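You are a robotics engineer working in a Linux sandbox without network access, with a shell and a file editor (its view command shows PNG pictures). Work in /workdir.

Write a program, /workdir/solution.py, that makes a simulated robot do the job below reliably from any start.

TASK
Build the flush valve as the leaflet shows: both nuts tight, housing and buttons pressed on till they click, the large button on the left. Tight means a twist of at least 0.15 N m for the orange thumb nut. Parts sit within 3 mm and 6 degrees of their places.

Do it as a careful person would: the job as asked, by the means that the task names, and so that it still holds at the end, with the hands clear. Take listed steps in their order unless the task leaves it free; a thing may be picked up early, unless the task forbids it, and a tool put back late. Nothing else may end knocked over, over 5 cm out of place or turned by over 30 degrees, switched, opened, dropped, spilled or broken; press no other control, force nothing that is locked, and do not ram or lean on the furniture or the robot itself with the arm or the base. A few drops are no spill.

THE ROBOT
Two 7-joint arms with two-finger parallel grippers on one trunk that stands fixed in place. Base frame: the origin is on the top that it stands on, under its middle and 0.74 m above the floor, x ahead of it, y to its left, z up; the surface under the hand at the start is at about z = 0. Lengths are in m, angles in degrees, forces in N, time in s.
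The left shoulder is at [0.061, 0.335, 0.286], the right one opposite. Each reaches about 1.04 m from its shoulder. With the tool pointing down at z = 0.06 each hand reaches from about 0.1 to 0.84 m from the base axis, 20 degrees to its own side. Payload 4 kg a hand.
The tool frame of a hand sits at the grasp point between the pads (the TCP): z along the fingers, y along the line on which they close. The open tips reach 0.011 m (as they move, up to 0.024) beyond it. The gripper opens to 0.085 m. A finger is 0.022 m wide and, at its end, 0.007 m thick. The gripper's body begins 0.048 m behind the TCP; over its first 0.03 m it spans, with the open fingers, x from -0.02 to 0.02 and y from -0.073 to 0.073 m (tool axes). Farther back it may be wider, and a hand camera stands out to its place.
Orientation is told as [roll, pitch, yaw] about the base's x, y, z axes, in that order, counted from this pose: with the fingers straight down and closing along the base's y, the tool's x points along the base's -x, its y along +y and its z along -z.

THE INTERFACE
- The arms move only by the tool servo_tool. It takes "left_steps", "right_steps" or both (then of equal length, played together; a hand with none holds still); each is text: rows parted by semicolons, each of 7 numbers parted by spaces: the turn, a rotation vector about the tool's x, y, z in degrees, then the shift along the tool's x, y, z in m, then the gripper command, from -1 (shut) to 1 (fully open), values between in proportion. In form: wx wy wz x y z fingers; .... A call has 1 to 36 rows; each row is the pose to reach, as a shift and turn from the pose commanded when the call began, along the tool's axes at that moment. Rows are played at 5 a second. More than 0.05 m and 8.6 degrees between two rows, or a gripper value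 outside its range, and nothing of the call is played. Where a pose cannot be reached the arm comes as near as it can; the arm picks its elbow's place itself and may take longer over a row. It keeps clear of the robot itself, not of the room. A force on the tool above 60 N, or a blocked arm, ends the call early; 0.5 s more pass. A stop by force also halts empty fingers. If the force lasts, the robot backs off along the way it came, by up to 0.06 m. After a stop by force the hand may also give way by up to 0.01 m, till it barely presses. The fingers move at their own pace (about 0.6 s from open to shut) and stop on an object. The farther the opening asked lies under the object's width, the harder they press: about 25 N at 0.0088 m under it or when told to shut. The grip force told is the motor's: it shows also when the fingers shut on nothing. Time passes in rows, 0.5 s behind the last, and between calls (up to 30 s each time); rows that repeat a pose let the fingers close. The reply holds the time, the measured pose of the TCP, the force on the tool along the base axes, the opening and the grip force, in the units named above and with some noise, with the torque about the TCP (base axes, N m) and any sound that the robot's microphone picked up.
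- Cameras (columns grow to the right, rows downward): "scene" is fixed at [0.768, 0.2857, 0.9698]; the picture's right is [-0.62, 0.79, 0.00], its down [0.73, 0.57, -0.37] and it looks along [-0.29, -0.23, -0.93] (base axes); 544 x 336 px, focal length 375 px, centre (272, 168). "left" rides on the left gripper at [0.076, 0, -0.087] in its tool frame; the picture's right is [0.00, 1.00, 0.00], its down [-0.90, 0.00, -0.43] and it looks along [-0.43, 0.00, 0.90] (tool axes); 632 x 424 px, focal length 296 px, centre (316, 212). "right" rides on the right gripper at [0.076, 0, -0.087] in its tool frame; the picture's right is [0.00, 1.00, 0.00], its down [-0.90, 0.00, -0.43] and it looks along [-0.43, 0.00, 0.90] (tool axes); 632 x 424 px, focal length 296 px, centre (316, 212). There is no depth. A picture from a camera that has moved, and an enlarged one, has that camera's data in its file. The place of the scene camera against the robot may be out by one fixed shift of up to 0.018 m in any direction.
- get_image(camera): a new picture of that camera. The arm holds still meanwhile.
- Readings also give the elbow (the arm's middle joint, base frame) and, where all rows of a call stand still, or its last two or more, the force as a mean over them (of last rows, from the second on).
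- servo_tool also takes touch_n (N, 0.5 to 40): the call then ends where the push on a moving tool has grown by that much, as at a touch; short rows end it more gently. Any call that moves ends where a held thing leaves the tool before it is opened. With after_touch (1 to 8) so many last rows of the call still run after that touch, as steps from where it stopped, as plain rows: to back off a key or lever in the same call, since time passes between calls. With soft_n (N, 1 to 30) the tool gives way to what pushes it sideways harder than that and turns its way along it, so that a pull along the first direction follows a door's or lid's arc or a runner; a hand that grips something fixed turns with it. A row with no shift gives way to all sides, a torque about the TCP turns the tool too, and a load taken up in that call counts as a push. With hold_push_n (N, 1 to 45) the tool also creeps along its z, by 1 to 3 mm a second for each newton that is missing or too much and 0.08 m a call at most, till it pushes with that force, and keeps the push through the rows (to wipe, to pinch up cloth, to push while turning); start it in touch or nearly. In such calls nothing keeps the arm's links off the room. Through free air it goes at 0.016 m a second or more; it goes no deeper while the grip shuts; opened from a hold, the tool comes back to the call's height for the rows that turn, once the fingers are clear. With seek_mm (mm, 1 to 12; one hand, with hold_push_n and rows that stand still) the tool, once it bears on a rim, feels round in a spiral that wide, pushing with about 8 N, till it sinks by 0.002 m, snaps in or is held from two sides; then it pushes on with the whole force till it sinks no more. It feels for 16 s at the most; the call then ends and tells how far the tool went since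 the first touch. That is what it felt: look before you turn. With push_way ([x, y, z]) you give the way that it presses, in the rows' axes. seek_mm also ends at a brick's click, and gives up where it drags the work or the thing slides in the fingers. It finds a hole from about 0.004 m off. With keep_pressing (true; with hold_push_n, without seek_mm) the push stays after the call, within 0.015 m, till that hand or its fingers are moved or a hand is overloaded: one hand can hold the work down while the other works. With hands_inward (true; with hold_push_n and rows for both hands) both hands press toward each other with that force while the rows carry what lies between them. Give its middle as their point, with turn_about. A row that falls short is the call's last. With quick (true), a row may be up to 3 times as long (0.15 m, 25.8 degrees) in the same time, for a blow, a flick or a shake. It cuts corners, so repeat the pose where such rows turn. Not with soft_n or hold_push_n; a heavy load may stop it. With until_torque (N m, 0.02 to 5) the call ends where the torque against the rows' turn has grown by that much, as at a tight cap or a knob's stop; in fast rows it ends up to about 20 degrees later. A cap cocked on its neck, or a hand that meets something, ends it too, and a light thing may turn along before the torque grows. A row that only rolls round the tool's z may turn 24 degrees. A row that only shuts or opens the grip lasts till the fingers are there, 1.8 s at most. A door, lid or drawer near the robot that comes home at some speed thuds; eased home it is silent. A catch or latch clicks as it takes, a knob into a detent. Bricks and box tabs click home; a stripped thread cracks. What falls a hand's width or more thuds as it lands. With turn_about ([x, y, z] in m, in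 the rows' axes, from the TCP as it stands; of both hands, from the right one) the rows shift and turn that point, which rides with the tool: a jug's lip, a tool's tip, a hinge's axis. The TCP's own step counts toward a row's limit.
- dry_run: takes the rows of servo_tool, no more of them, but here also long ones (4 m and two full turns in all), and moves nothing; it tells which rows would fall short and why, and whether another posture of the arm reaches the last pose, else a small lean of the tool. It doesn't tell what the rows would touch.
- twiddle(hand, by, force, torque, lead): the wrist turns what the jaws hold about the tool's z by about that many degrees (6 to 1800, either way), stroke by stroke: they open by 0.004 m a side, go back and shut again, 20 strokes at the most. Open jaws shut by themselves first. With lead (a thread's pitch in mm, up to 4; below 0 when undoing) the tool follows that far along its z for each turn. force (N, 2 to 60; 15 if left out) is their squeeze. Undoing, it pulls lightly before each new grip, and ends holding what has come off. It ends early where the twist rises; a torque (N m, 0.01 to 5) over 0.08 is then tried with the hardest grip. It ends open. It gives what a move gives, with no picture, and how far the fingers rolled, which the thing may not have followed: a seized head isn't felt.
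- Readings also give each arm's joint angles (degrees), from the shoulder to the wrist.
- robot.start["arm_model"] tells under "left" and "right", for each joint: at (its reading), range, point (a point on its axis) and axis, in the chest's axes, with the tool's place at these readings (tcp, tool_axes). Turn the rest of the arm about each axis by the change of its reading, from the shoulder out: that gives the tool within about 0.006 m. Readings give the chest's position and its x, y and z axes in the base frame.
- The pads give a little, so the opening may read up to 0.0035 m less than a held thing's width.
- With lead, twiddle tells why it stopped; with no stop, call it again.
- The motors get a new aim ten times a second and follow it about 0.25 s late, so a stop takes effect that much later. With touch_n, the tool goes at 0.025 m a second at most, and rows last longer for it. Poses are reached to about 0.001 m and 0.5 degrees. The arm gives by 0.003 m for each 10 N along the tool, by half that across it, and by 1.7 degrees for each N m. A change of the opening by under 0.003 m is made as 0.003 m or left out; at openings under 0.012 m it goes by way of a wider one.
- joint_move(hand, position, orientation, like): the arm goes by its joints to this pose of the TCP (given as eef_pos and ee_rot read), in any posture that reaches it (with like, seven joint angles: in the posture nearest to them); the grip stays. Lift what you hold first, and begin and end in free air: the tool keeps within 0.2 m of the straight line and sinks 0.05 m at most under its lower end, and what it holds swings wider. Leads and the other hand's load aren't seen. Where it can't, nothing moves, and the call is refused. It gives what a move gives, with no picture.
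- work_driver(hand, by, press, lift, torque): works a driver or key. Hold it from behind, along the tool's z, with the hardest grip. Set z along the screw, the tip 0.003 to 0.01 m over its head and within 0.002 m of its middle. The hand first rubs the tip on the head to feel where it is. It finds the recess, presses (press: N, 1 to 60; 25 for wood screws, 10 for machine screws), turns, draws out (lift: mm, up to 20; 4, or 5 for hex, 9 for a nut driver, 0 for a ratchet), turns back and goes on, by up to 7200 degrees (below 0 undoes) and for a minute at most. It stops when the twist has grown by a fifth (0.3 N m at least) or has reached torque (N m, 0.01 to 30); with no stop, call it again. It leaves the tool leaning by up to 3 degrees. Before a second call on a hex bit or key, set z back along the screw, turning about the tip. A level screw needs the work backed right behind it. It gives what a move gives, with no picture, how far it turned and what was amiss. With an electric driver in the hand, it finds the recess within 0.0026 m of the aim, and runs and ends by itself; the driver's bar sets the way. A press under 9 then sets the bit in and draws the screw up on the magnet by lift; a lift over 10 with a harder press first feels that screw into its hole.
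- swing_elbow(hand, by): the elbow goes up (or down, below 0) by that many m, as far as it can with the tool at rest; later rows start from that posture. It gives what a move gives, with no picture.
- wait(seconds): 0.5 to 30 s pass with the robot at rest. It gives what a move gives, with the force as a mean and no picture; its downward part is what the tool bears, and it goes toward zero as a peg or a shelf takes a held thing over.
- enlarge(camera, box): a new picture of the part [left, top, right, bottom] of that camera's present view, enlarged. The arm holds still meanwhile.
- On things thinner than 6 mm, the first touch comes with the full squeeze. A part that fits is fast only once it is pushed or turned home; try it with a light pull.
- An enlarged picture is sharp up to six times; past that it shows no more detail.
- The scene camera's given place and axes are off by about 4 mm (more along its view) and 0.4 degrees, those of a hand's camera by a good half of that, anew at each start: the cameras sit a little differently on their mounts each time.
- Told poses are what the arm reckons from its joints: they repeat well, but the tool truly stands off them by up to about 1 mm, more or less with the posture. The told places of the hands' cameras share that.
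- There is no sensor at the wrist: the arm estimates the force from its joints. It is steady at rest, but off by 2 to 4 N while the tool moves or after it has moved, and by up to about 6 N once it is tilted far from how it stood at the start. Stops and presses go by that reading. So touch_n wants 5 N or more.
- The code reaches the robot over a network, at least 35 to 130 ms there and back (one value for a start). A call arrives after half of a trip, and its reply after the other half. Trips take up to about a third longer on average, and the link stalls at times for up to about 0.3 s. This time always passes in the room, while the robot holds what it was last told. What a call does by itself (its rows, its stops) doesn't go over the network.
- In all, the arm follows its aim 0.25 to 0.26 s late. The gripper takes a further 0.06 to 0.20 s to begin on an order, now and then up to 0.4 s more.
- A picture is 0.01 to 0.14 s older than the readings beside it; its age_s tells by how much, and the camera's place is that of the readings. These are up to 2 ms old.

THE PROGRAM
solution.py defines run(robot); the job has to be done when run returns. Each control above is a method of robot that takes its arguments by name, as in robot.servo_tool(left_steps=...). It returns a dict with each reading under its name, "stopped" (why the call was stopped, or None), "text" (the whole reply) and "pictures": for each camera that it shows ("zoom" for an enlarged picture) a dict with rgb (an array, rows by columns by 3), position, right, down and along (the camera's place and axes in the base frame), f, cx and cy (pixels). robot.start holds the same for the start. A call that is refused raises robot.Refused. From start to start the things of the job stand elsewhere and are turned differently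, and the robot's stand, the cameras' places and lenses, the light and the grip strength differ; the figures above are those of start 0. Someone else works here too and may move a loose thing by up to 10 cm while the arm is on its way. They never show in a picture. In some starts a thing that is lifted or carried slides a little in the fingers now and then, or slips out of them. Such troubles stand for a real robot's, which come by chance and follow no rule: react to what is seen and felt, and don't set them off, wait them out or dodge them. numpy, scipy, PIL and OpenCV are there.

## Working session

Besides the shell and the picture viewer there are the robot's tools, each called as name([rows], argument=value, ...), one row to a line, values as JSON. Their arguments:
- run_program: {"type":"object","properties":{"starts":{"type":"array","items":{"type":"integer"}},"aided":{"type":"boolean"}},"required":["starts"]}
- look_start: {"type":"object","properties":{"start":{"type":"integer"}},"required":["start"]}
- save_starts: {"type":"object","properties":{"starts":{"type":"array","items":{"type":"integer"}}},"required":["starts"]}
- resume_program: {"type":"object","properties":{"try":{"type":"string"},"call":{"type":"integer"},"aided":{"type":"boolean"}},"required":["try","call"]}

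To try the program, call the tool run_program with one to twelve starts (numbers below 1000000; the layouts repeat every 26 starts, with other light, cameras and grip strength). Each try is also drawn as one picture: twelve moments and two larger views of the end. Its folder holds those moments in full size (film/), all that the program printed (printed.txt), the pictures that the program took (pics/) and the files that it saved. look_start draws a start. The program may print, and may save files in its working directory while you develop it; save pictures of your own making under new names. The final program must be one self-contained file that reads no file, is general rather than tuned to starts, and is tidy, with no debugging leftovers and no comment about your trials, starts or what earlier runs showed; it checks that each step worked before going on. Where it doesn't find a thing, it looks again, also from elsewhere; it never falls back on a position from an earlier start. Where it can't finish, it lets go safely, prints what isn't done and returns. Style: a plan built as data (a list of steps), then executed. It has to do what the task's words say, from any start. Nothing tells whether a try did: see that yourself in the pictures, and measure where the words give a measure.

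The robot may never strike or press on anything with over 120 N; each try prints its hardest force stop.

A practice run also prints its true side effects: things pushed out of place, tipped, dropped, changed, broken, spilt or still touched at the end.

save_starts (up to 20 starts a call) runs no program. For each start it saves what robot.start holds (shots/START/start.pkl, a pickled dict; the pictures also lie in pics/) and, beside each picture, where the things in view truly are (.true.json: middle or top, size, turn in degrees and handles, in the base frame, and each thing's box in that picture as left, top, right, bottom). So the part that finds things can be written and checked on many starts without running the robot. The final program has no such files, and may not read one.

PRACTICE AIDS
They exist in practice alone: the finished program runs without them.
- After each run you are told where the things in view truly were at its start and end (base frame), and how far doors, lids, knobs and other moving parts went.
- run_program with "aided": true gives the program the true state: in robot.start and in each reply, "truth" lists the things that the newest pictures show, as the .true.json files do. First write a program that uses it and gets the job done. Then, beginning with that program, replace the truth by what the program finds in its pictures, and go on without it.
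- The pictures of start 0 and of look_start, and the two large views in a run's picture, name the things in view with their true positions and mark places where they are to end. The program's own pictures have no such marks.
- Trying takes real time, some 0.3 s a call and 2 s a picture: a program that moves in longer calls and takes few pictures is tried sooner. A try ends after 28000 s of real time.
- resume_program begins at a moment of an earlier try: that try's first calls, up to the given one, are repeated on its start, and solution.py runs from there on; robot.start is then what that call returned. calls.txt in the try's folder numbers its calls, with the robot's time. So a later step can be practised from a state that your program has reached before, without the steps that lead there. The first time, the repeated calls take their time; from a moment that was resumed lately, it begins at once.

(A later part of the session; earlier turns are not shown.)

```bash
cd /workdir; cat src/p3*; cat src/p4*
```

```text
# ---------------------------------------------------------------- matching shapes to pictures

class View:
    """A picture with its camera's place, and the hand and load that hide some of it."""

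    def __init__(self, picture, mount, hand, load=None):
        axes = np.column_stack([picture[key] for key in ("right", "down", "along")])
        self.told = Pose(1000 * np.array(picture["position"]), Rotation.from_matrix(axes).as_matrix())
        self.pose, self.hand, self.load = self.told @ mount, hand, load
        self.f, self.centre = picture["f"], np.array([picture["cx"], picture["cy"]]) - 0.5
        self.rgb = cv2.GaussianBlur(picture["rgb"].astype(np.float32), (0, 0), 0.8)
        self.size = np.array(self.rgb.shape[1::-1])
        self.tones = 16 * np.sqrt(self.rgb + 4)
        self.grain = max(0.4, np.median(norm(self.tones[::3, 2::3] - self.tones[::3, :-2:3])) / 2)

    @cached_property
    def field(self):
        return edge_field(self.tones, self.grain)

    def project(self, points):
        seen = self.pose.local(points)
        return self.f * seen[..., :2] / np.maximum(seen[..., 2:], 1) + self.centre

    def slopes(self, points):
        """The pixels by which each point moves for a millimetre along each base axis."""
        seen = self.pose.local(points)
        rows = self.pose.R.T[:2] - (seen[..., :2] / seen[..., 2:])[..., None] * self.pose.R[:, 2]
        return rows * (self.f / seen[..., 2])[..., None, None]

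    def shows(self, points, things=()):
        pixels = self.project(points)
        shown = ((pixels > 3) & (pixels < self.size - 4)).all(-1)
        for thing in filter(None, (self.hand, self.load, *things)):
            shown[shown] = ~thing.hides(points[shown], self.pose.p)
        return shown


def sample(image, pixels):
    pixels = np.clip(pixels, -1e4, 1e4).astype(np.float32)
    return cv2.remap(image, pixels[..., 0], pixels[..., 1], cv2.INTER_LINEAR,
                     borderMode=cv2.BORDER_REPLICATE)


def edge_field(tones, grain):
    """How clear an edge is at each pixel, as a vector at twice the angle of its normal."""
    down, right = np.gradient(tones, axis=(0, 1))
    xx, yy, xy = (cv2.GaussianBlur(term.sum(-1), (0, 0), 0.7)
                  for term in (right * right, down * down, right * down))
    return np.dstack([xx - yy, 2 * xy]) / (xx + yy + (4 * grain) ** 2)[..., None]


def doubled(ways):
    """Directions in the form that edge_field gives them."""
    x, y = ways.T[:2]
    return np.column_stack([x * x - y * y, 2 * x * y])


class Edges:
    """The points on a thing's edges that a view ought to show."""

    def __init__(self, thing, view, others=()):
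        points, ways = thing.edges(view.pose.p)
        shown = view.shows(points, (thing, *others))
        shown &= abs((ways * unit(points - view.pose.p)).sum(1)) < 0.97
        self.view, self.points, self.count = view, points[shown], int(shown.sum())
        slopes = view.slopes(self.points)
        self.along = unit(np.einsum("nij,nj->ni", slopes, ways[shown]))
        self.across = self.along[:, ::-1] * (1, -1)
        self.gradient = np.einsum("ni,nij->nj", self.across, slopes)
        self.scale = norm(self.gradient)

    def motion(self, frame):
        """By how many pixels each edge moves sideways as its point is nudged in this frame."""
        moment = np.radians(np.cross(self.points - frame.p, self.gradient))
        return np.hstack([self.gradient @ frame.R, moment @ frame.R])

    def match(self, reach):
        """For each point, the pixels to the likeliest edge within reach, and how clear that is."""
        reach = np.maximum(reach * self.scale, 1.0)[:, None]
        span = min(np.ceil(2 * reach.max()) + 2, 40)
        steps = np.arange(-span, span + 0.1, 0.5)
        scan = self.view.project(self.points)[:, None] + steps[:, None] * self.across[:, None]
        profile = np.mean([sample(self.view.tones, scan + k * self.along[:, None])
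                           for k in (-2, -1, 0, 1, 2)], axis=0)
        rise = norm(profile[:, 2:] - profile[:, :-2]) / self.view.grain
        before, peak, after, steps = rise[:, :-2], rise[:, 1:-1], rise[:, 2:], steps[2:-2]
        merit = (peak >= np.maximum(before, after)) * peak / (peak + 12)
        best = np.arange(self.count), (merit * np.exp(-0.5 * (steps / reach) ** 2)).argmax(1)
        before, peak, after = before[best], peak[best], after[best]
        nudge = 0.25 * (before - after) / np.minimum(before - 2 * peak + after, -1e-6)
        return steps[best[1]] + np.clip(nudge, -0.5, 0.5), peak ** 4 / (peak ** 4 + 2.5 ** 4)

    def equations(self, reach):
        """The offsets with their weights and with the spread that a true match has."""
        offsets, clear = self.match(reach)
        spread = np.hypot(0.35, 0.2 * self.scale)
        return offsets, clear / spread ** 2 / max(1, self.count / 30), np.maximum(
            spread, 0.5 * reach * self.scale)


def edges_of(thing, views, others=()):
    return [edges for edges in (Edges(thing, view, others) for view in views) if edges.count >= 8]


def robust_step(motions, equations, drift, slack):
    """The least-squares step that heeds only edges which agree, held back by a prior."""
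    offsets, weights, spread = map(np.concatenate, zip(*equations))
    motions, firmness = np.vstack(motions), 1 / np.maximum(slack, 1e-3) ** 2
    step = np.zeros(len(slack))
    for _ in range(5):
        trust = weights / (1 + ((offsets - motions @ step) / (2 * spread)) ** 2) ** 2
        step = np.linalg.solve(motions.T * trust @ motions + np.diag(firmness),
                               motions.T * trust @ offsets - firmness * drift)
    return step


REACHES = (1.2, 0.9, 0.6, 0.45, 0.35)


def refine(thing, views, slack, others=(), frame=None):
    """The thing moved until its edges lie on those seen; slack is how freely, along each axis."""
    frame, twist, fitted = frame or thing.pose, np.zeros(6), thing
    for reach in REACHES:
        sights = edges_of(fitted, views, others)
        if sights:
            twist += robust_step([edges.motion(frame.nudged(twist)) for edges in sights],
                                 [edges.equations(reach) for edges in sights], twist, np.array(slack))
            fitted = thing.moved(frame, twist)
    return fitted


def search(thing, views, spans, others=(), frame=None):
    """The thing at the best of a grid of poses that reaches this far along each axis."""
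    frame, sights = frame or thing.pose, edges_of(thing, views, others)
    if not sights:
        return thing
    points = frame.local(np.vstack([edges.points for edges in sights]))
    levers = [np.radians(norm(np.delete(points, axis, 1)).mean()) for axis in range(3)]
    lengths, pitch = np.array(spans) * [1, 1, 1, *levers], 0.7
    while np.prod(counts := 2 * np.ceil(lengths / pitch).astype(int) + 1) > 10000:
        pitch *= 1.1
    twists = np.array(list(product(*(np.linspace(-span, span, count) for span, count in zip(spans, counts)))))
    turns, scores = frame.R @ rotation(twists[:, 3:]), 0
    for edges in sights:
        few = slice(None, None, 1 + edges.count // 150)
        points = frame.local(edges.points[few]) @ turns.swapaxes(1, 2) + frame.apply(twists[:, None, :3])
        field = cv2.GaussianBlur(edges.view.field, (0, 0), 0.35 * pitch * edges.scale.mean())
        scores += (sample(field, edges.view.project(points)) * doubled(edges.across[few])).sum((1, 2))
    return thing.moved(frame, twists[np.argmax(scores)])


def support(thing, views, others=()):
    """The share of the thing's edges that the views bear out."""
    shares = []
    for edges in edges_of(thing, views, others):
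        offsets, _ = edges.match(0.5)
        pixels = edges.view.project(edges.points) + offsets[:, None] * edges.across
        clear = (sample(edges.view.field, pixels[None])[0] * doubled(edges.across)).sum(1)
        shares += list(np.maximum(clear, 0) * (abs(offsets) < np.hypot(0.8, 0.5 * edges.scale)))
    return np.sum(shares) / max(len(shares), 25 * len(views))


def rough_mount(thing, views):
    """The camera's shift on its mount, from where each view by itself puts the thing."""
    rows = [np.hstack([-view.told.R, np.eye(3)[:, :2]]) for view in views]
    seen = [search(thing, [view], (9, 9, 14, 0, 0, 0)).pose.p - thing.pose.p for view in views]
    shifts = np.linalg.lstsq(np.vstack([*rows, 0.1 * np.eye(5)]), np.r_[np.ravel(seen), [0] * 5],
                             rcond=None)[0]
    thing.pose = thing.pose.shifted(*shifts[3:])
    return Pose(shifts[:3])


def calibrate(things, views, mount):
    """How the camera sits on its mount, from several views of things of known height."""
    slack = np.array([3, 3, 6, 0.3, 0.3, 0.3] + [5, 5, 0, 0, 0, 3] * len(things))
    for reach in (2, 1.5) + REACHES:
        motions, equations = [], []
        for view in views:
            view.pose = view.told @ mount
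        for k, thing in enumerate(things):
            for edges in edges_of(thing, views, [other for other in things if other is not thing]):
                motion = np.zeros((edges.count, len(slack)))
                motion[:, :6] = -edges.motion(edges.view.pose)
                motion[:, 6 * k + 6:6 * k + 12] = edges.motion(thing.pose)
                motions.append(motion)
                equations.append(edges.equations(reach))
        drift = np.pad(Pose().twist_to(mount), (0, 6 * len(things)))
        steps = robust_step(motions, equations, drift, slack).reshape(-1, 6)
        mount = mount.nudged(steps[0])
        for thing, step in zip(things, steps[1:]):
            thing.pose = thing.pose.nudged(step)
    return mount


# ---------------------------------------------------------------- finding the parts

HUES = {"red": (-15, 15), "orange": (15, 39), "yellow": (39, 72), "green": (98, 165),
        "blue": (190, 245)}
SHADES = {"black": (0, 0.85), "grey": (0.3, 1.4), "white": (0.9, np.inf)}
CELL = 1.5


def colour_at(points, views, things):
    seen = [sample(view.rgb, view.project(points)[None])[0][view.shows(points, things)]
            for view in views]
    return np.median(np.vstack(seen), axis=0) if sum(map(len, seen)) else np.full(3, 128.0)


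def surface_colour(thing, views, others):
    solid = thing.kind.solids[0]
    skin = np.vstack([solid.outline(solid.low, 2.5), solid.outline(solid.high, 2.5),
                      solid.outline((solid.low + solid.high) / 2)])
    return colour_at(thing.pose.apply(skin[:, :3]), views, (thing, *others))


def has_hue(thing, views, others):
    """Whether the thing's surface shows the hue of its kind; chrome may mirror any."""
    colour = surface_colour(thing, views, others)
    hue, saturation, _ = cv2.cvtColor(np.float32([[colour]]), cv2.COLOR_RGB2HSV)[0, 0]
    if thing.kind.colour not in HUES:
        return saturation < 0.5 or not thing.kind.colour
    low, high = HUES[thing.kind.colour]
    return saturation > 0.24 and (hue - low) % 360 < high - low


def has_shade(thing, views, others):
    """Whether the thing is as light or dark against the board around it as its kind is."""
    low, high = SHADES.get(thing.kind.colour, (0, np.inf))
    around = circle((*thing.middle[:2], BOARD), thing.kind.radius + 12)[:, :3]
    board = colour_at(around, views, (thing, *others)).mean()
    return low * board < surface_colour(thing, views, others).mean() < high * board


def is_there(thing, views, others, enough=0.45):
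    return support(thing, views, others) > enough and has_hue(thing, views, others)


def is_apart(thing, others, overlap):
    """Whether less than this share of the thing lies inside any one of the others."""
    flesh = thing.pose.apply(np.vstack([solid.flesh for solid in thing.kind.solids]))
    return all(other.hides(flesh, flesh + 0.01).mean() < overlap for other in others)


def attitudes(kind, tilt):
    """A part with this tilt, turned in every way, as it rests on the origin."""
    span = 360 if tilt % 180 else min(kind.period, 90)
    for spin in np.arange(0, kind.period or 1, 90):
        thing = Thing(kind, pitched(tilt) @ upright(ORIGIN, spin))
        pose = thing.pose.shifted(*-thing.middle[:2], -thing.bottom if tilt else 0)
        for yaw in np.arange(0, span or 1, 200 / norm(Thing(kind, pose).hull[:, :2]).max()):
            yield Thing(kind, upright(ORIGIN, yaw) @ pose)


class Overview:
    """What several views show of the square around a point, beside the things that are known."""

    def __init__(self, views, centre, known=(), reach=240):
        self.views, self.known, self.spectra = views, known, {}
        self.grid = centre[:2] + np.mgrid[-reach:reach:CELL, -reach:reach:CELL].transpose(1, 2, 0)
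        self.shape = self.grid.shape[:2]

    def spectrum(self, height):
        """Of the edges that the views agree on at about this height, seen from above."""
        height = 2 * round(height / 2)
        if height not in self.spectra:
            points = np.dstack([self.grid, np.full(self.shape, height)])
            total, weight = 0, 0.3
            for view in self.views:
                shown = np.float32(view.shows(points[2::4, 2::4] + 3 * UP, self.known))
                free = cv2.resize(cv2.erode(shown, np.ones((3, 3))), self.shape)[..., None]
                total += free * edge_field(sample(view.tones, view.project(points)), 1.5 * view.grain)
                weight += free
            field = cv2.GaussianBlur(total / weight, (0, 0), 0.6)
            self.spectra[height] = fft2(np.complex64(field @ (1, 1j)))
        return self.spectra[height]

    def stencils(self, thing):
        """The spectra of the thing's level edges as seen from above, for its chief heights."""
        eye = thing.middle + 200 * UP
        points, ways = thing.edges(eye)
        shown = ~thing.hides(points, eye) & (abs(ways[:, 2]) < 0.8)
        points, ways = points[shown], unit(ways[shown, :2])
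        layers = np.rint(points[:, 2] / 6)
        for layer in sorted(set(layers), key=lambda layer: -(layers == layer).sum())[:3]:
            own, stencil = layers == layer, np.zeros(self.shape, np.complex64)
            np.add.at(stencil, tuple(np.rint(points[own, :2].T / CELL).astype(int)),
                      doubled(ways[own]) @ (1, -1j) / len(points))
            yield points[own, 2].mean(), fft2(stencil).conj()

    def tops(self, things):
        """For each height at which one of the things has a level top, where that lies."""
        points, tops = np.pad(self.grid.reshape(-1, 2), ((0, 0), (0, 1))), {}
        for thing in things:
            for solid in thing.kind.solids[:2]:
                over = solid.distance(thing.pose.local(points)).reshape(self.shape) < 0
                level = round(thing.pose.p[2] + solid.high)
                tops[level] = tops.get(level, False) | over
        return {level: over for level, over in tops.items() if over.any()}

    def guesses(self, kind, tops, tilt=0, count=30):
        """The things of this kind and tilt, resting on one of these tops, that match best."""
        things = list(attitudes(kind, tilt))
        best, choice = np.zeros(self.shape), np.zeros(self.grid.shape, int)
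        for k, thing in enumerate(things):
            layers = list(self.stencils(thing))
            for level, over in tops.items():
                score = over * ifft2(sum(self.spectrum(level + z) * stencil for z, stencil in layers)).real
                choice[score > best] = k, level
                best = np.maximum(best, score)
        peaks = np.argwhere((best >= cv2.dilate(best, np.ones((13, 13)))) & (best > 0.01))
        for i, j in peaks[np.argsort(-best[tuple(peaks.T)])[:count]]:
            k, level = choice[i, j]
            yield Thing(kind, things[k].pose.shifted(*self.grid[i, j], level))

    def likely(self, kind, tops, others, overlap, tilt=0):
        """The few best guesses that stand apart from the other things and have the right colour."""
        return islice((locate(thing, self.views, others) for thing in self.guesses(kind, tops, tilt)
                       if has_hue(thing, self.views, others) and has_shade(thing, self.views, others)
                       and is_apart(thing, others, overlap)), 4)

    def ranked(self, things, others, enough):
        """Those of the things that the views bear out, the best first."""
        return sorted((thing for thing in things if is_there(thing, self.views, others, enough)),
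                      key=lambda thing: -support(thing, self.views, others))

    def standing(self, kind, area=True, others=()):
        """The matches for a part that stands in this area as it was laid out."""
        return self.ranked(self.likely(kind, {kind.rests: area}, others, 0.1), others, 0.27)

    def strays(self, kind, bases, tilt_step):
        """The matches for a part that may lie in any way on one of the bases, or lean there."""
        tops, tilts = self.tops(bases), range(0, 91 if kind.symmetric else 181, tilt_step)
        return self.ranked([thing for tilt in tilts for thing in self.likely(kind, tops, self.known, 0.45, tilt)],
                           self.known, 0.2)


def locate(thing, views, others=(), span=3):
    """The thing fitted to the views by sliding it over what it rests on, within the span."""
    frame, turns = Pose(thing.middle), bool(thing.kind.period or thing.pose.tilt > 4)
    if span:
        thing = search(thing, views, (span, span, 0, 0, 0, turns * min(1.5 * span, 15)), others, frame)
    return refine(thing, views, (3, 3, 0, 0, 0, 2 * turns), others, frame)


def polish(thing, views, others):
    """The thing fitted to the views, free to rise and to tilt."""
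    spans = np.array([6, 6, 8, 16, 16, 10 * bool(thing.kind.period)])
    for share in (1, 0.35):
        thing = search(thing, views, share * spans, others, Pose(thing.middle, thing.pose.R))
    return refine(thing, views, 0.3 * spans, others, Pose(thing.middle, thing.pose.R))


def steadied(part):
    """The part without the slight tilt and the slight height over its rest that a fit leaves."""
    kind, pose = part.kind, part.pose
    if pose.tilt < 4:
        z = next((level for level in (0, BOARD, kind.rests) if abs(level - pose.p[2]) < 2.5), pose.p[2])
        return Thing(kind, upright((*part.middle[:2], z), pose.yaw if kind.period else 0))
    if kind.period:
        return part
    return Thing(kind, upright(pose.p, np.degrees(np.arctan2(pose.R[1, 2], pose.R[0, 2])))
                 @ pitched(pose.tilt))
```

```bash
cd /workdir; cat dev/build.sh dev/debug.py dev/inject.py dev/brief.sh dev/sub.py
```

```text
cd /workdir; cat src/p[1-7]_*.py > solution.py; [ "$1" = final ] || cat dev/debug.py >> solution.py; (cd /tmp; python3 -c "import sys; sys.path.insert(0,'/workdir'); import solution"; rm -rf /workdir/__pycache__); wc -l solution.py


# ---- development log (not part of the final program)
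import time as _time, pickle as _pickle
np.set_printoptions(precision=1, suppress=True, linewidth=200)
_LOG = open('log.txt', 'w'); _ALL = open('all.txt', 'w'); _S = {'seat': True, 't': 0, 'n': 0, 'truth': []}; _REC = []
def log(*a): print(f"{_S['t']:.0f} #{_S['n']}", *a, file=_LOG, flush=True)
_KEY = {'valve seat': 'valve seat', 'seal': 'seal', 'overflow tube': 'overflow', 'large float': 'blue', 'small float': 'green', 'guide bridge': 'yellow', 'top bridge': 'black top', 'spacer sleeve': 'sleeve', 'thumb nut': 'nut', 'button housing': 'housing', 'large button': 'large chrome', 'small button': 'small chrome'}
def _err(t):
    if t is None: return 'NONE'
    c = [u for u in _S['truth'] if _KEY[t.kind.name] in u['name']]
    if not c: return f'at {t.pose.p} tilt {t.pose.tilt:.1f}'
    u = min(c, key=lambda u: norm(np.array(u['centre']) * 1e3 - t.middle))
    return f"at {t.pose.p} tilt {t.pose.tilt:.1f} err {t.middle - np.array(u['centre']) * 1e3} truetilt {u['tilt']}"
class _Robot:
    def __init__(s, r): s.r = r; s.start = r.start; s.Refused = r.Refused
    def __getattr__(s, n):
        def f(**k):
            r = getattr(s.r, n)(**k); _S['n'] += 1; _S['t'] = r.get('time', _S['t'])
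            if 'pictures' in r and r['pictures']: _S['truth'] = r.get('truth', [])
            side = k.get('hand') or ('left' if 'left_steps' in k else 'right')
            opt = {a: b for a, b in k.items() if 'steps' not in a}
            if n in ('servo_tool', 'twiddle') and (opt or r['stopped'] or r.get('heard')):
                extra = {a: b for a, b in r.items() if a not in ('text', 'truth', 'pictures', 'time') and not a.startswith(('left', 'right', 'chest', 'stopped'))}
                log('    ', n, *opt.values(), np.array(r[side + '_eef_pos']) * 1e3, 'F', np.array(r[side + '_wrist_force']), (r['stopped'] or '').split(': ')[-1][:30], extra or '', r['text'][-160:].replace('\n', ' ') if 'seek_mm' in k else '')
            if n in ('servo_tool', 'twiddle'): print(_S['n'], side, k.get(side + '_steps', '').split(';')[-1], np.array(r[side + '_eef_pos']) * 1e3, np.array(r[side + '_ee_rot']), 'F', np.array(r[side + '_wrist_force']), f"w {r[side + '_grip_width'] * 1e3:.1f}", r['stopped'] or '', r.get('heard') or '', file=_ALL, flush=True)
            return r
        return f
def _wrap(owner, name, after):
    g = owner.__dict__[name] if isinstance(owner, type) else owner[name]
    st = isinstance(g, staticmethod); g = g.__func__ if st else g
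    def f(*a, **k):
        try: r = g(*a, **k)
        except Exception as e:
            log('  !', name, repr(e)); raise
        after(r, *a, **k); return r
    if isinstance(owner, type): setattr(owner, name, staticmethod(f) if st else f)
    else: owner[name] = f
def _look(v, h, *a):
    _REC.append(dict(n=_S['n'], hand=h.name, pose=(h.pose.p, h.pose.R), w=h.opening, mount=(h.mount.p, h.mount.R), load=h.load and (h.load.kind.name, h.load.pose.p, h.load.pose.R), truth=_S['truth'],
                     things=[(t.kind.name if t.kind.name != 'holder' else next(k.name for k in (SEAL, TUBE, GUIDE_BRIDGE, SLEEVE) if k.holder is t.kind.solids[0]) + '/h', t.pose.p, t.pose.R) for t in (_S['job'].things[1:] if _S['job'].seat else [])]))
    _pickle.dump(_REC, open('rec.pkl', 'wb'))
_wrap(Hand, 'look', _look)
_wrap(Job, '__init__', lambda r, j, *a: _S.update(job=j))
_wrap(globals(), 'is_there', lambda r, t, v, o, e=0: (e > .3 or r and support(t, v, o) > .4) and log('    see', t.kind.name, r, f'{support(t, v, o):.2f}', _err(t)))
_wrap(Job, 'survey', lambda r, j, h: log('SURVEY', h.name, Pose().twist_to(h.mount), j.seat.pose.p, len(j.loose)))
_wrap(Job, 'follow_seat', lambda r, j, v: log('    seat', bool(r), f'{support(j.seat, v, without(j.things, j.seat)):.2f}', j.seat.pose.p, f'{j.seat.pose.yaw:.2f}'))
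def _true(k, near):
    c = [u for u in _S['truth'] if _KEY[k.name] in u['name']]
    return min(c, key=lambda u: norm(np.array(u['centre']) * 1e3 - near)) if c else None
def _regard(r, j, h, v):
    u = _true(h.load.kind, h.held.middle); g = _S['grip'].middle
    log('  load', h.load.kind.name, 'moved', h.load.middle - g, f'{h.load.pose.tilt:.1f}', 'true', u and h.pose.local(np.array(u['centre']) * 1e3) - g, u and u['tilt'], f'w {h.opening:.1f}')
_wrap(Job, 'regard_load', _regard)
_wrap(globals(), 'as_gripped', lambda r, h, p: _S.update(grip=r) or log('  grip', p.kind.name, f'yaw {h.pose.yaw:.0f}', h.pose.local(p.pose.p)))
_wrap(Job, 'line_up', lambda r, j, h, s: log('  lined', f'yaw {h.pose.yaw:.0f}', j.place(s, 0).p[:2], 'off', (h.held.pose.p - j.place(s, 0).p)[:2]))
_wrap(Hand, 'lower', lambda r, h, z, t: log('  lower', h.load.kind.name, f'to {z:.1f} got {h.height:.1f}'))
_wrap(Job, 'examine', lambda r, j, g, *a: log('  examine', g.kind.name, _err(r), 'for', g.middle))
_wrap(Job, 'best_fit', lambda r, j, g, v: log('    best', g[0].kind.name, r and f'{support(r, v, j.bodies):.2f}'))
_wrap(Job, 'hunt', lambda r, j, k, n: log('HUNTED', k.name, _err(r)))
_wrap(Job, 'lay_down', lambda r, j, h: log('LAID at', h.pose.p))
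_wrap(Job, 'take_hold', lambda *a: None)
_wrap(Job, 'choose_grip', lambda r, j, p, o: log('  chose', r.p, f'room {j.left.leeway(r):.0f}/{j.right.leeway(r):.0f} yaw {r.yaw % 360:.0f} tilt {r.tilt:.0f} lean {(r.inverse() @ p.pose).tilt:.0f} gap {gaps(r, o, np.vstack([t.hull for t in j.things])).min():.1f}'))
_wrap(Job, 'inspect', lambda r, j, h, s: log('  inspect', s.kind.name, r and j.place(s, s.home).twist_to(r.pose)))
_wrap(Job, 'fit', lambda r, j, p, s: log('DONE', s.kind.name))
_run = run
def run(robot):
    _run(_Robot(robot))

# ---- practice harness: opens the fingers mid-carry to exercise the recovery
_rng = np.random.default_rng()
_play, _line_up, _carry = Hand.play, Job.line_up, Job.carry_out
def _carry_out(j, step):
    _S['drop'] = _rng.random() < (0.1 if PLAN.index(step) < 7 else 0.5); _carry(j, step)
def _lu(j, h, step):
    if _S['drop']:
        _S['drop'] = False; _S['left'] = _rng.uniform(30, 200 + norm((h.pose.p - j.place(step, 0).p)[:2]))
    try: _line_up(j, h, step)
    finally: _S['left'] = None
def _pl(h, poses, **o):
    if _S.get('left') is not None and h.load and not o:
        at = h.aim.p
        for k, p in enumerate(poses):
            _S['left'] -= norm(p.p - at); at = p.p
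            if _S['left'] < 0:
                _S['left'] = None; key = f'{h.name}_steps'; k = max(k - 1, 0)
                first = h.rows(poses[:k])[key]; h.asked = min(h.opening + 14, 85); poses = poses[:k + 3]
                r = h.robot.servo_tool(**{key: ';'.join(filter(None, (first, h.rows(poses[k:])[key])))})
                h.read(r); h.aim = poses[-1] if not r['stopped'] else h.pose
                log('DROP', h.load.kind.name, h.pose.p); h.load = None
                raise Setback('dropped for practice')
    return _play(h, poses, **o)
Hand.play, Job.line_up, Job.carry_out = _pl, _lu, _carry_out
# usage: brief.sh run 'start regex' lines
awk -v pat="$2" '$0 ~ pat {f=1} f' runs/$1/log.txt | grep -v "see .* False\|! fit\|! line_up\|lower \|  seat True" | sed 's/the force on the tool changed/touch/; s/truetilt/tt/; s/  */ /g' | cut -c1-140 | head -${3:-60}
def sub(f,*pairs):
    p=f if '/' in f else [x for x in __import__('glob').glob(f'/workdir/src/{f}*.py')][0]
    s=open(p).read()
    for a,b in pairs:
        assert a in s,(f,a)
        s=s.replace(a,b)
    open(p,'w').write(s)
```

```bash
cd /workdir; cat runs/032_start94/printed.txt; grep -n "fell short" runs/032_start94/log.txt | head -30
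```

```text
Trying again: dropped for practice.
Trying again: the thumb nut has to be stood up first.
Trying again: the thumb nut has to be stood up first.
Trying again: dropped for practice.
Trying again: dropped for practice.
Trying again: the left arm did not get where it was sent: it fell short.
Trying again: the part slipped out of the fingers.
Trying again: the small button is not where it was.
Trying again: the small button is not where it was.
Trying again: the left arm did not get where it was sent: it fell short.
Trying again: the left arm did not get where it was sent: it fell short.
Trying again: the small button has to be stood up first.
Trying again: the small button is not where it was.
Trying again: the small button has to be stood up first.
Trying again: the small button is not where it was.
Trying again: the small button has to be stood up first.
Trying again: the small button does not click.
Trying again: the right arm did not get where it was sent: it fell short.
Stopped: the small button could not be fitted. Not fitted: small button.
330:1321 #713   ! take_hold ShortFall('the left arm did not get where it was sent: it fell short')
331:1321 #713   ! fit ShortFall('the left arm did not get where it was sent: it fell short')
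366:1450 #797   ! take_hold ShortFall('the left arm did not get where it was sent: it fell short')
367:1450 #797   ! fit ShortFall('the left arm did not get where it was sent: it fell short')
372:1475 #813   ! take_hold ShortFall('the left arm did not get where it was sent: it fell short')
373:1475 #813   ! fit ShortFall('the left arm did not get where it was sent: it fell short')
449:1770 #995   ! lay_down ShortFall('the right arm did not get where it was sent: it fell short')
```

```bash
cd /workdir; cat runs/032_start95/printed.txt; cat runs/032_start97/printed.txt;  cat runs/032_start101/printed.txt
```

```text
Trying again: the part slipped out of the fingers.
Trying again: dropped for practice.
Trying again: dropped for practice.
Trying again: the thumb nut has to be stood up first.
Trying again: the left arm did not get where it was sent: it fell short.
Trying again: the left arm did not get where it was sent: it fell short.
Trying again: the left arm did not get where it was sent: it fell short.
Trying again: the left arm did not get where it was sent: it fell short.
Trying again: the left arm did not get where it was sent: it fell short.
Trying again: the left arm did not get where it was sent: it fell short.
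Trying again: the left arm did not get where it was sent: it fell short.
Trying again: the left arm did not get where it was sent: it fell short.
Trying again: the left arm did not get where it was sent: it fell short.
Trying again: the part slipped out of the fingers.
Trying again: dropped for practice.
Trying again: the button housing is not where it was.
Trying again: the left arm did not get where it was sent: it fell short.
Trying again: the button housing is not where it was.
Trying again: the left arm did not get where it was sent: it fell short.
Trying again: the button housing is not where it was.
Trying again: the left arm did not get where it was sent: it fell short.
Trying again: the button housing is not where it was.
Trying again: the left arm did not get where it was sent: it fell short.
Trying again: the right arm did not get where it was sent: it fell short.
Trying again: the button housing is not where it was.
Trying again: the left arm did not get where it was sent: it fell short.
Trying again: the right arm did not get where it was sent: it fell short.
Trying again: the fingers met something at the button housing.
Stopped: the button housing could not be fitted. Not fitted: button housing, large button, small button.
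Trying again: dropped for practice.
Trying again: the left arm did not get where it was sent: it fell short.
Trying again: the left arm did not get where it was sent: it fell short.
Trying again: the left arm did not get where it was sent: it fell short.
Trying again: the left arm did not get where it was sent: it fell short.
Trying again: dropped for practice.
Trying again: the left arm did not get where it was sent: it fell short.
Trying again: the left arm did not get where it was sent: it fell short.
Trying again: the thumb nut has to be stood up first.
Trying again: the thumb nut has to be stood up first.
Trying again: the thumb nut has to be stood up first.
Trying again: the thumb nut has to be stood up first.
Trying again: dropped for practice.
Trying again: the left arm did not get where it was sent: it fell short.
Trying again: the left arm did not get where it was sent: it fell short.
Trying again: the left arm did not get where it was sent: it fell short.
Trying again: the left arm did not get where it was sent: it fell short.
Trying again: the left arm did not get where it was sent: it fell short.
Trying again: the left arm did not get where it was sent: it fell short.
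Trying again: the left arm did not get where it was sent: it fell short.
Trying again: the left arm did not get where it was sent: it fell short.
Trying again: the left arm did not get where it was sent: it fell short.
Trying again: the left arm did not get where it was sent: it fell short.
Trying again: the left arm did not get where it was sent: it fell short.
Trying again: the left arm did not get where it was sent: it fell short.
Trying again: the left arm did not get where it was sent: it fell short.
Stopped: the thumb nut could not be fitted. Not fitted: thumb nut, button housing, large button, small button.
Trying again: the part slipped out of the fingers.
Stopped: the seal was not found. Not fitted: seal, overflow tube, large float, guide bridge, spacer sleeve, spacer sleeve, small float, top bridge, thumb nut, thumb nut, button housing, large button, small button.
```

```bash
cd /workdir; sh dev/brief.sh 032_start97 "DROP" 200 | grep -v "see .*0\.[345]. at" | head -120
```

```text
285 #218 DROP spacer sleeve [413.9 -50.5 268.5]
288 #221 seat False 0.08 [548.2 191. 10. ] 8.04
288 #221 seat False 0.05 [479.2 237.5 10. ] 4.02
298 #230 best spacer sleeve None
298 #230 see spacer sleeve True 0.82 at [409.9 -65.7 10. ] tilt 0.0 err [-0.1 0.3 0. ] tt 0
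298 #230 best spacer sleeve 0.81
298 #230 examine spacer sleeve at [410. -65.7 10.5] tilt 0.2 err [0. 0.4 0.5] tt 0 for [459.4 9.3 136. ]
298 #230 inspect spacer sleeve [-75. 49.4 -95.5 0. 0.2 -90. ]
298 #230 chose [410. -65.6 70.5] room 101/120 yaw 187 tilt 0 lean 0 gap 15.9
316 #233 see spacer sleeve True 0.83 at [409.3 -65.9 10. ] tilt 0.0 err [-0.7 0.1 -0. ] tt 0
319 #237 see spacer sleeve True 0.95 at [409.9 -65.5 10. ] tilt 0.0 err [-0.1 0.5 0. ] tt 0
322 #239 servo_tool 10 [410.2 -65. 70.1] F [-1.1 0.8 3.5] 
322 #241 see spacer sleeve True 0.88 at [409.8 -65.6 10. ] tilt 0.0 err [-0.2 0.4 0. ] tt 0
324 #242 grip spacer sleeve yaw -172 [ 0.4 0.5 -60.6]
326 #245 load spacer sleeve moved [0.3 0.2 0.1] 0.2 true [ 0.2 0.6 -0.2] 1 w 18.0
333 #253 load spacer sleeve moved [0.7 0.1 0.2] 0.1 true [ 0.5 0.8 -0.1] 1 w 18.0
335 #255 lined yaw -120 [459.8 9. ] off [0.1 0.3]
337 #256 servo_tool 7 [460.3 9.3 236. ] F [-1.8 0.6 1.9] 
338 #257 servo_tool 7 [460.6 10.6 234.3] F [-0.9 0.3 3.2] touch 
342 #258 servo_tool 8 [460.7 9.8 166.4] F [-2.1 -2.8 9.3] 
354 #270 best spacer sleeve 0.88
354 #270 inspect spacer sleeve [-0. -0.2 -0.4 -0.1 -0.1 0. ]
354 #270 DONE spacer sleeve
354 #270 chose [ 375. -225.1 70.5] room 19/134 yaw 180 tilt 0 lean 0 gap 23.1
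363 #273 see spacer sleeve True 0.72 at [ 375.4 -224.9 10. ] tilt 0.0 err [ 0.4 0.1 -0. ] tt 0
366 #277 see spacer sleeve True 0.93 at [ 375.2 -224.8 10. ] tilt 0.0 err [ 0.2 0.2 -0. ] tt 0
369 #279 servo_tool 10 [ 375.2 -224.2 70.1] F [-1. -0.3 4.3] 
370 #281 see spacer sleeve True 0.90 at [ 375.2 -224.7 10. ] tilt 0.0 err [ 0.2 0.3 -0. ] tt 0
371 #282 grip spacer sleeve yaw 180 [ 0.3 1. -60.5]
373 #285 load spacer sleeve moved [0.5 0. 0.1] 0.3 true [ 0.2 -0.1 -0.2] 0 w 18.0
381 #293 load spacer sleeve moved [0.7 0.1 0.1] 0.2 true [-0. 0.1 0.3] 1 w 18.0
383 #295 lined yaw 120 [459.9 121. ] off [0.4 0.3]
385 #296 servo_tool 7 [460.9 120.3 236. ] F [-2. 0.3 2.4] 
390 #297 servo_tool 7 [460.7 120.5 166.5] F [-0.1 0.7 3.3] touch 
400 #309 best spacer sleeve 0.89
400 #309 inspect spacer sleeve [ 0. -0.6 0.3 0. 0.3 0. ]
400 #309 DONE spacer sleeve
400 #309 chose [549.7 205.4 38.2] room 107/-69 yaw 180 tilt 0 lean 0 gap 24.5
415 #313 see small float True 0.91 at [549.7 204.9 10. ] tilt 0.0 err [-0.3 -0.1 -0. ] tt 0
418 #317 see small float True 0.91 at [550.3 205.4 10. ] tilt 0.0 err [ 0.3 0.4 -0. ] tt 0
421 #319 servo_tool 10 [549.9 205.6 38.1] F [-1.8 0.7 0.4] 
422 #321 see small float True 0.90 at [550.5 205.6 10. ] tilt 0.0 err [ 0.5 0.6 -0. ] tt 0
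424 #322 grip small float yaw 180 [ -0.2 0.3 -28.3]
426 #325 load small float moved [ 0.3 -0.2 -0. ] 0.4 true [ 0.3 0.6 -0.2] 0 w 43.9
434 #333 load small float moved [ 0.3 -0. 0.1] 0.5 true [-0.3 0.4 0.3] 0 w 43.9
436 #335 lined yaw 127 [460.2 66. ] off [0.2 0.2]
437 #336 servo_tool 7 [459.4 66.8 204. ] F [ 0.5 -1.6 2.3] 
440 #337 servo_tool 7 [459.9 66.1 145.4] F [0.4 0.5 1.9] 
451 #349 best small float 0.89
451 #349 inspect small float [ 0.5 -0.2 -0.3 0. -1. -0. ]
451 #349 DONE small float
451 #349 chose [504.7 340.5 35.2] room 120/-144 yaw 180 tilt 0 lean 0 gap 13.1
460 #352 see top bridge True 0.76 at [504.5 340.2 18. ] tilt 0.0 err [-0.5 0.2 -0. ] tt 0
464 #356 see top bridge True 0.84 at [505. 340.3 18. ] tilt 0.0 err [ 0. 0.3 -0. ] tt 0
467 #358 servo_tool 10 [505.5 340.5 35.3] F [-0.1 0.8 2.7] 
468 #360 see top bridge True 0.77 at [505.2 340.8 18. ] tilt 0.0 err [ 0.2 0.8 -0. ] tt 0
470 #361 grip top bridge yaw 180 [ 0.5 0.3 -17.5]
472 #364 load top bridge moved [-0.1 -0.1 -0.3] 0.3 true [0.2 0.6 0.4] 0 w 43.9
487 #370 servo_tool 6 [549.2 239.8 32.4] F [-1.2 0.2 0.5] touch 
488 #371 servo_tool 6 [549.1 239.7 32.4] F [-0.9 0.2 0.4] touch 
489 #372 servo_tool 6 [549. 239.7 32.3] F [-0.6 -0.1 0.8] touch 
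489 #372 LAID at [549. 239.7 32.3]
503 #384 see top bridge True 0.81 at [548.8 240.7 10. ] tilt 0.0 err [-0.2 0.7 -0. ] tt 0
503 #384 best top bridge 0.81
503 #384 examine top bridge at [548.8 240.7 9.9] tilt 0.8 err [-0.2 0.5 -0.1] tt 0 for [549.1 240. 26.5]
503 #384 chose [548.8 240.5 33.7] room 109/-93 yaw 270 tilt 0 lean 0 gap 8.9
536 #387 see top bridge True 0.69 at [549.2 240.4 10. ] tilt 0.0 err [ 0.2 0.4 -0. ] tt 0
540 #391 see top bridge True 0.89 at [549.1 241.2 10. ] tilt 0.0 err [ 0.1 1.2 -0. ] tt 0
543 #393 servo_tool 10 [549.6 241. 33.7] F [1. 0.3 1.8] 
544 #395 see top bridge True 0.83 at [549.2 241.4 10. ] tilt 0.0 err [ 0.2 1.4 -0. ] tt 0
546 #396 grip top bridge yaw -90 [ 0.1 -0.2 -24.3]
548 #399 load top bridge moved [-0.1 -0.2 -0.4] 0.2 true [ 0.6 -0.3 0.3] 0 w 43.9
564 #406 servo_tool 6 [550. 240.3 34.2] F [ 0.3 -0.2 2.7] touch 
564 #406 LAID at [550. 240.3 34.2]
576 #418 see top bridge True 0.81 at [549.7 240.5 10. ] tilt 0.0 err [-0.3 0.5 0. ] tt 0
576 #418 best top bridge 0.80
576 #418 examine top bridge at [549.8 240.5 10.2] tilt 0.6 err [-0.3 0.5 0.2] tt 0 for [550.3 240.2 21.5]
576 #418 chose [549.7 240.5 33.7] room 109/-94 yaw 270 tilt 0 lean 0 gap 8.1
609 #421 see top bridge True 0.67 at [550.2 240.3 10. ] tilt 0.0 err [ 0.2 0.3 -0. ] tt 0
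613 #425 see top bridge True 0.89 at [550.3 240.7 10. ] tilt 0.0 err [ 0.3 0.7 -0. ] tt 0
616 #427 servo_tool 10 [550.6 241.1 33.1] F [0.1 0.7 0.6] 
617 #429 see top bridge True 0.83 at [550.2 241.2 10. ] tilt 0.0 err [ 0.2 1.2 -0. ] tt 0
619 #430 grip top bridge yaw -90 [ -0.2 -0.5 -23.5]
621 #433 load top bridge moved [-0.2 -0.4 -0.3] 0.0 true [ 0.7 -0.4 -0.3] 0 w 43.9
627 #436 ! lay_down ShortFall('the left arm did not get where it was sent: it fell short')
638 #440 servo_tool 6 [548.5 240.4 33.5] F [ 0.9 -0.6 2.3] touch 
638 #440 LAID at [548.5 240.4 33.5]
650 #452 see top bridge True 0.82 at [548.2 240.7 10. ] tilt 0.0 err [-0.8 0.7 0. ] tt 0
650 #452 best top bridge 0.81
650 #452 examine top bridge at [548.4 240.7 10.2] tilt 0.7 err [-0.8 0.6 0.2] tt 0 for [548.9 240.1 21.7]
650 #452 chose [548.2 240.6 33.7] room 109/-93 yaw 90 tilt 0 lean 0 gap 9.5
684 #455 see top bridge True 0.68 at [547.8 241.2 10. ] tilt 0.0 err [-1.2 1.2 -0. ] tt 0
688 #459 see top bridge True 0.85 at [548.5 240.7 10. ] tilt 0.0 err [-0.5 0.7 -0. ] tt 0
691 #461 servo_tool 10 [548.3 240.1 34. ] F [1.4 0.9 1.8] 
692 #463 see top bridge True 0.77 at [548.3 240.5 10. ] tilt 0.0 err [-0.7 0.5 -0. ] tt 0
694 #464 grip top bridge yaw 90 [ 0.2 0.1 -24.1]
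696 #467 load top bridge moved [ 0.1 0. -0.5] 0.1 true [-0.7 0.3 0.5] 0 w 43.9
704 #475 load top bridge moved [ 0.2 0.3 -0.8] 0.2 true [-0.6 -0. -0.2] 0 w 43.9
710 #481 lined yaw 90 [459.7 65.2] off [ 0.3 -0.4]
711 #482 servo_tool 7 [459.2 64.6 200.8] F [ 1.7 -0.5 0.7] 
712 #483 servo_tool 7 [459.8 64.4 190.2] F [1.6 0.2 6.7] 
725 #495 best top bridge 0.84
725 #495 inspect top bridge [-0.2 -0. -0.4 -1. -0.2 0.2]
725 #495 DONE top bridge
725 #495 chose [474.6 200.3 37.1] room 122/-21 yaw 225 tilt 0 lean 0 gap 13.6
733 #498 see thumb nut True 0.91 at [474.8 200.6 10. ] tilt 0.0 err [-0.2 0.6 0. ] tt 0
736 #502 see thumb nut True 0.83 at [475.5 200.8 10. ] tilt 0.0 err [0.5 0.8 0. ] tt 0
739 #504 servo_tool 10 [474.6 200.1 36.8] F [0.3 0.3 2.4] 
740 #506 see thumb nut True 0.78 at [475.9 201.2 10. ] tilt 0.0 err [ 0.9 1.2 -0. ] tt 0
741 #507 grip thumb nut yaw -135 [ -0.6 0. -27.2]
743 #510 load thumb nut moved [ 0.1 -0.2 -0.3] 0.1 true [0.6 0.3 0.1] 2 w 26.4
745 #511 DROP thumb nut [475. 200.9 202.3]
749 #516 seat False 0.10 [417.7 11.2 10. ] 104.08
749 #516 seat False 0.03 [480.7 251.2 10. ] -0.00
749 #516 seat False 0.06 [ 392.2 -123.8 10. ] 68.38
760 #525 best thumb nut None
760 #525 best thumb nut None
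760 #525 examine thumb nut NONE for [459.8 121.6 182. ]
760 #525 inspect thumb nut None
781 #534 best thumb nut 0.62
```

```bash
cd /workdir; awk '$1>=360 && $1<=372' runs/032_start97/all.txt; echo; awk '$1>=396 && $1<=406' runs/032_start97/all.txt; echo;  awk '$1>=430 && $1<=441' runs/032_start97/all.txt; sed -n 360,372p runs/032_start97/calls.txt | cut -c1-200
```

```text
361 left -0.00000 0.00000 -0.00000 -0.00000 0.00000 -0.00000 -1.00000 [505.5 340.7  35.5] [  0.1   0.1 180. ] F [0.  0.7 2.8] w 43.9  
362 left -0.00000 0.00000 0.00000 0.00000 -0.00000 -0.02506 -1.00000 [504.9 340.8  60.2] [   0.1    0.  -180. ] F [ 0.7  2.7 -1.1] w 43.9  
363 left -0.00000 0.00000 -0.00000 -0.00000 0.00000 -0.00000 -1.00000 [504.7 340.6  60.1] [  0.1   0.1 180. ] F [ 0.7  2.6 -0.8] w 43.9  
365 left 0.00000 -0.00000 0.00000 0.00012 0.00023 -0.17471 -1.00000 [504.2 339.4 235.8] [  0.2   0.1 179.9] F [0.6 0.1 0.4] w 43.9  
366 left 0.12683 0.04160 -90.02831 0.01492 0.35083 0.00087 -1.00000 [517.8  51.3 234.8] [  -0.1    0.  -105.9] F [ 0.8 -0.2  0.2] w 43.9  
367 left 0.00000 -0.00000 -0.00000 -0.00000 0.00000 -0.02510 -1.00000 [517.2  53.  251.1] [   0.    0. -106.] F [ 0.6 -1.   0.6] w 43.9  
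368 left -0.44711 0.16783 164.07456 0.18984 -0.02117 0.02273 -1.00000 [548.4 240.9 227.2] [ 0.   0.7 90.3] F [1.3 0.1 1.6] w 43.9  
369 left -0.00066 -0.09955 0.07500 -0.00109 -0.00025 0.18523 -1.00000 [549.2 240.8  42.2] [-0.3  0.4 89.9] F [0.1 0.4 0. ] w 43.9  
370 left -0.07485 -0.02462 -0.02494 0.00006 -0.00002 0.02160 -1.00000 [549.2 239.8  32.4] [-0.2  0.5 89.9] F [-1.2  0.2  0.5] w 43.9 stopped in row 5 (left hand): the force on the tool changed by as much as was asked; the commanded pose now lies on the row's line, as far along as the tool got 
371 left 0.00000 0.00000 0.00000 -0.00000 -0.00000 0.00758 -1.00000 [549.1 239.7  32.4] [-0.2  0.5 89.9] F [-0.9  0.2  0.4] w 43.9 stopped in row 2 (left hand): the force on the tool changed by as much as was asked; the commanded pose now lies on the row's line, as far along as the tool got 
372 left 0.00000 0.00000 -0.00000 -0.00000 -0.00000 0.00758 -1.00000 [549.  239.7  32.3] [-0.2  0.4 89.9] F [-0.6 -0.1  0.8] w 43.9 stopped in row 2 (left hand): the force on the tool changed by as much as was asked; the commanded pose now lies on the row's line, as far along as the tool got 

396 left -0.00000 0.00000 -0.00000 -0.00000 0.00000 -0.00000 -1.00000 [549.4 241.3  34.3] [ -0.2   0.  -90.1] F [0.6 0.3 3.9] w 43.9  
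397 left 0.00000 -0.00000 0.00000 0.00000 -0.00000 -0.02508 -1.00000 [549.4 241.9  59.3] [ -0.1   0.  -90.1] F [1.1 1.  0.7] w 43.9  
398 left -0.00000 0.00000 -0.00000 -0.00000 0.00000 -0.00000 -1.00000 [549.3 241.7  59. ] [ -0.1   0.  -90.1] F [0.7 1.  0.4] w 43.9  
400 left 0.00000 0.00000 0.00000 -0.00000 -0.00028 -0.17591 -1.00000 [548.6 240.4 235.3] [ -0.1  -0.1 -90.2] F [ 0.7  0.4 -0.4] w 43.9  
401 left -0.09283 0.02477 -0.31383 -0.25168 -0.02874 0.00023 -1.00000 [526.8  54.4 234.2] [  0.1   0.2 -90. ] F [ 0.  -0.6  0.4] w 43.9  
402 left -0.00000 0.00000 -0.00000 0.00000 0.00000 -0.02522 -1.00000 [526.5  55.5 251.1] [  0.2  -0.3 -89.9] F [-0.1  0.8 -0.7] w 43.9  
403 left -0.25654 -0.20667 158.42155 0.16357 0.01990 0.01992 -1.00000 [545.9 219.6 230.5] [  0.2   0.6 111.6] F [0.9 0.  1.3] w 43.9  
404 left -0.00150 -0.09944 21.60195 -0.01936 -0.01076 0.00079 -1.00000 [549.2 240.9 229.5] [ 0.1  0.4 90. ] F [ 0.1 -0.2  0.2] w 43.9  
405 left 0.02500 -0.06008 -0.00005 -0.00059 -0.00010 0.17896 -1.00000 [548.9 240.6  50. ] [-0.2  0.2 90.1] F [-0.1  0.1  1.1] w 43.9  
406 left -0.05008 -0.01003 0.02502 -0.00004 -0.00007 0.02183 -1.00000 [550.  240.3  34.2] [-0.2  0.2 90.1] F [ 0.3 -0.2  2.7] w 43.9 stopped in row 6 (left hand): the force on the tool changed by as much as was asked; the commanded pose now lies on the row's line, as far along as the tool got 

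430 left -0.00000 0.00000 -0.00000 -0.00000 0.00000 -0.00000 -1.00000 [550.7 240.9  33.5] [  0.   -0.1 -89.9] F [ 0.7  0.9 -0.1] w 43.9  
431 left 0.00000 -0.00000 0.00000 0.00000 0.00000 -0.02505 -1.00000 [550.5 240.6  59.1] [  0.   -0.1 -89.8] F [ 1.4 -0.2 -1. ] w 43.9  
432 left -0.00000 0.00000 -0.00000 -0.00000 0.00000 -0.00000 -1.00000 [550.4 240.6  58.8] [  0.   -0.1 -89.8] F [ 1.3 -0.1 -1.1] w 43.9  
434 left 0.00000 -0.00000 0.00000 -0.00021 -0.00002 -0.17628 -1.00000 [549.8 240.4 235.4] [  0.   -0.1 -89.9] F [ 2.2 -0.2 -1.4] w 43.9  
435 left -0.00584 0.07626 0.09349 -0.25122 -0.03115 0.00044 -1.00000 [527.7  55.2 234. ] [  0.2   0.1 -89.9] F [ 1.9 -0.7  1.5] w 43.9  
436 left 0.00000 -0.00000 -0.00000 0.00000 0.00000 -0.02522 -1.00000 [528.5  56.2 243.5] [  0.3   0.1 -89.9] F [-0.3 -0.1 -1.4] w 43.9  
437 left -0.06585 -0.39084 158.48731 0.16235 0.01835 0.00786 -1.00000 [546.4 218.4 235.6] [  0.    0.3 111.8] F [0.4 0.9 1.5] w 43.9  
438 left -0.04335 -0.06651 21.65897 -0.01970 -0.01054 0.00089 -1.00000 [548.5 240.8 234.5] [-0.1  0.2 90.3] F [ 2.6 -2.1  0.6] w 43.9  
439 left -0.02514 -0.04716 0.07504 -0.00017 -0.00007 0.18106 -1.00000 [548.2 240.2  52.7] [ 0.1  0.  90.3] F [0.4 0.6 0.8] w 43.9  
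440 left 0.02499 0.00271 0.07500 -0.00014 -0.00023 0.02272 -1.00000 [548.5 240.4  33.5] [ 0.2  0.  90.3] F [ 0.9 -0.6  2.3] w 43.9 stopped in row 6 (left hand): the force on the tool changed by as much as was asked; the commanded pose now lies on the row's line, as far along as the tool got 
441 left -0.00000 0.00000 -0.00000 -0.00000 0.00000 -0.00000 0.19765 [548.6 240.5  33.4] [ 0.2  0.  90. ] F [ 1.  -0.3  1.7] w 51.2  
360 467.8 s enlarge
361 470.1 s servo_tool
362 471.2 s servo_tool
363 472.0 s servo_tool
364 472.1 s enlarge
365 474.1 s servo_tool
366 477.2 s servo_tool
367 479.0 s servo_tool
368 483.9 s servo_tool
369 485.5 s servo_tool
370 487.1 s servo_tool
371 488.2 s servo_tool
372 489.2 s servo_tool
```

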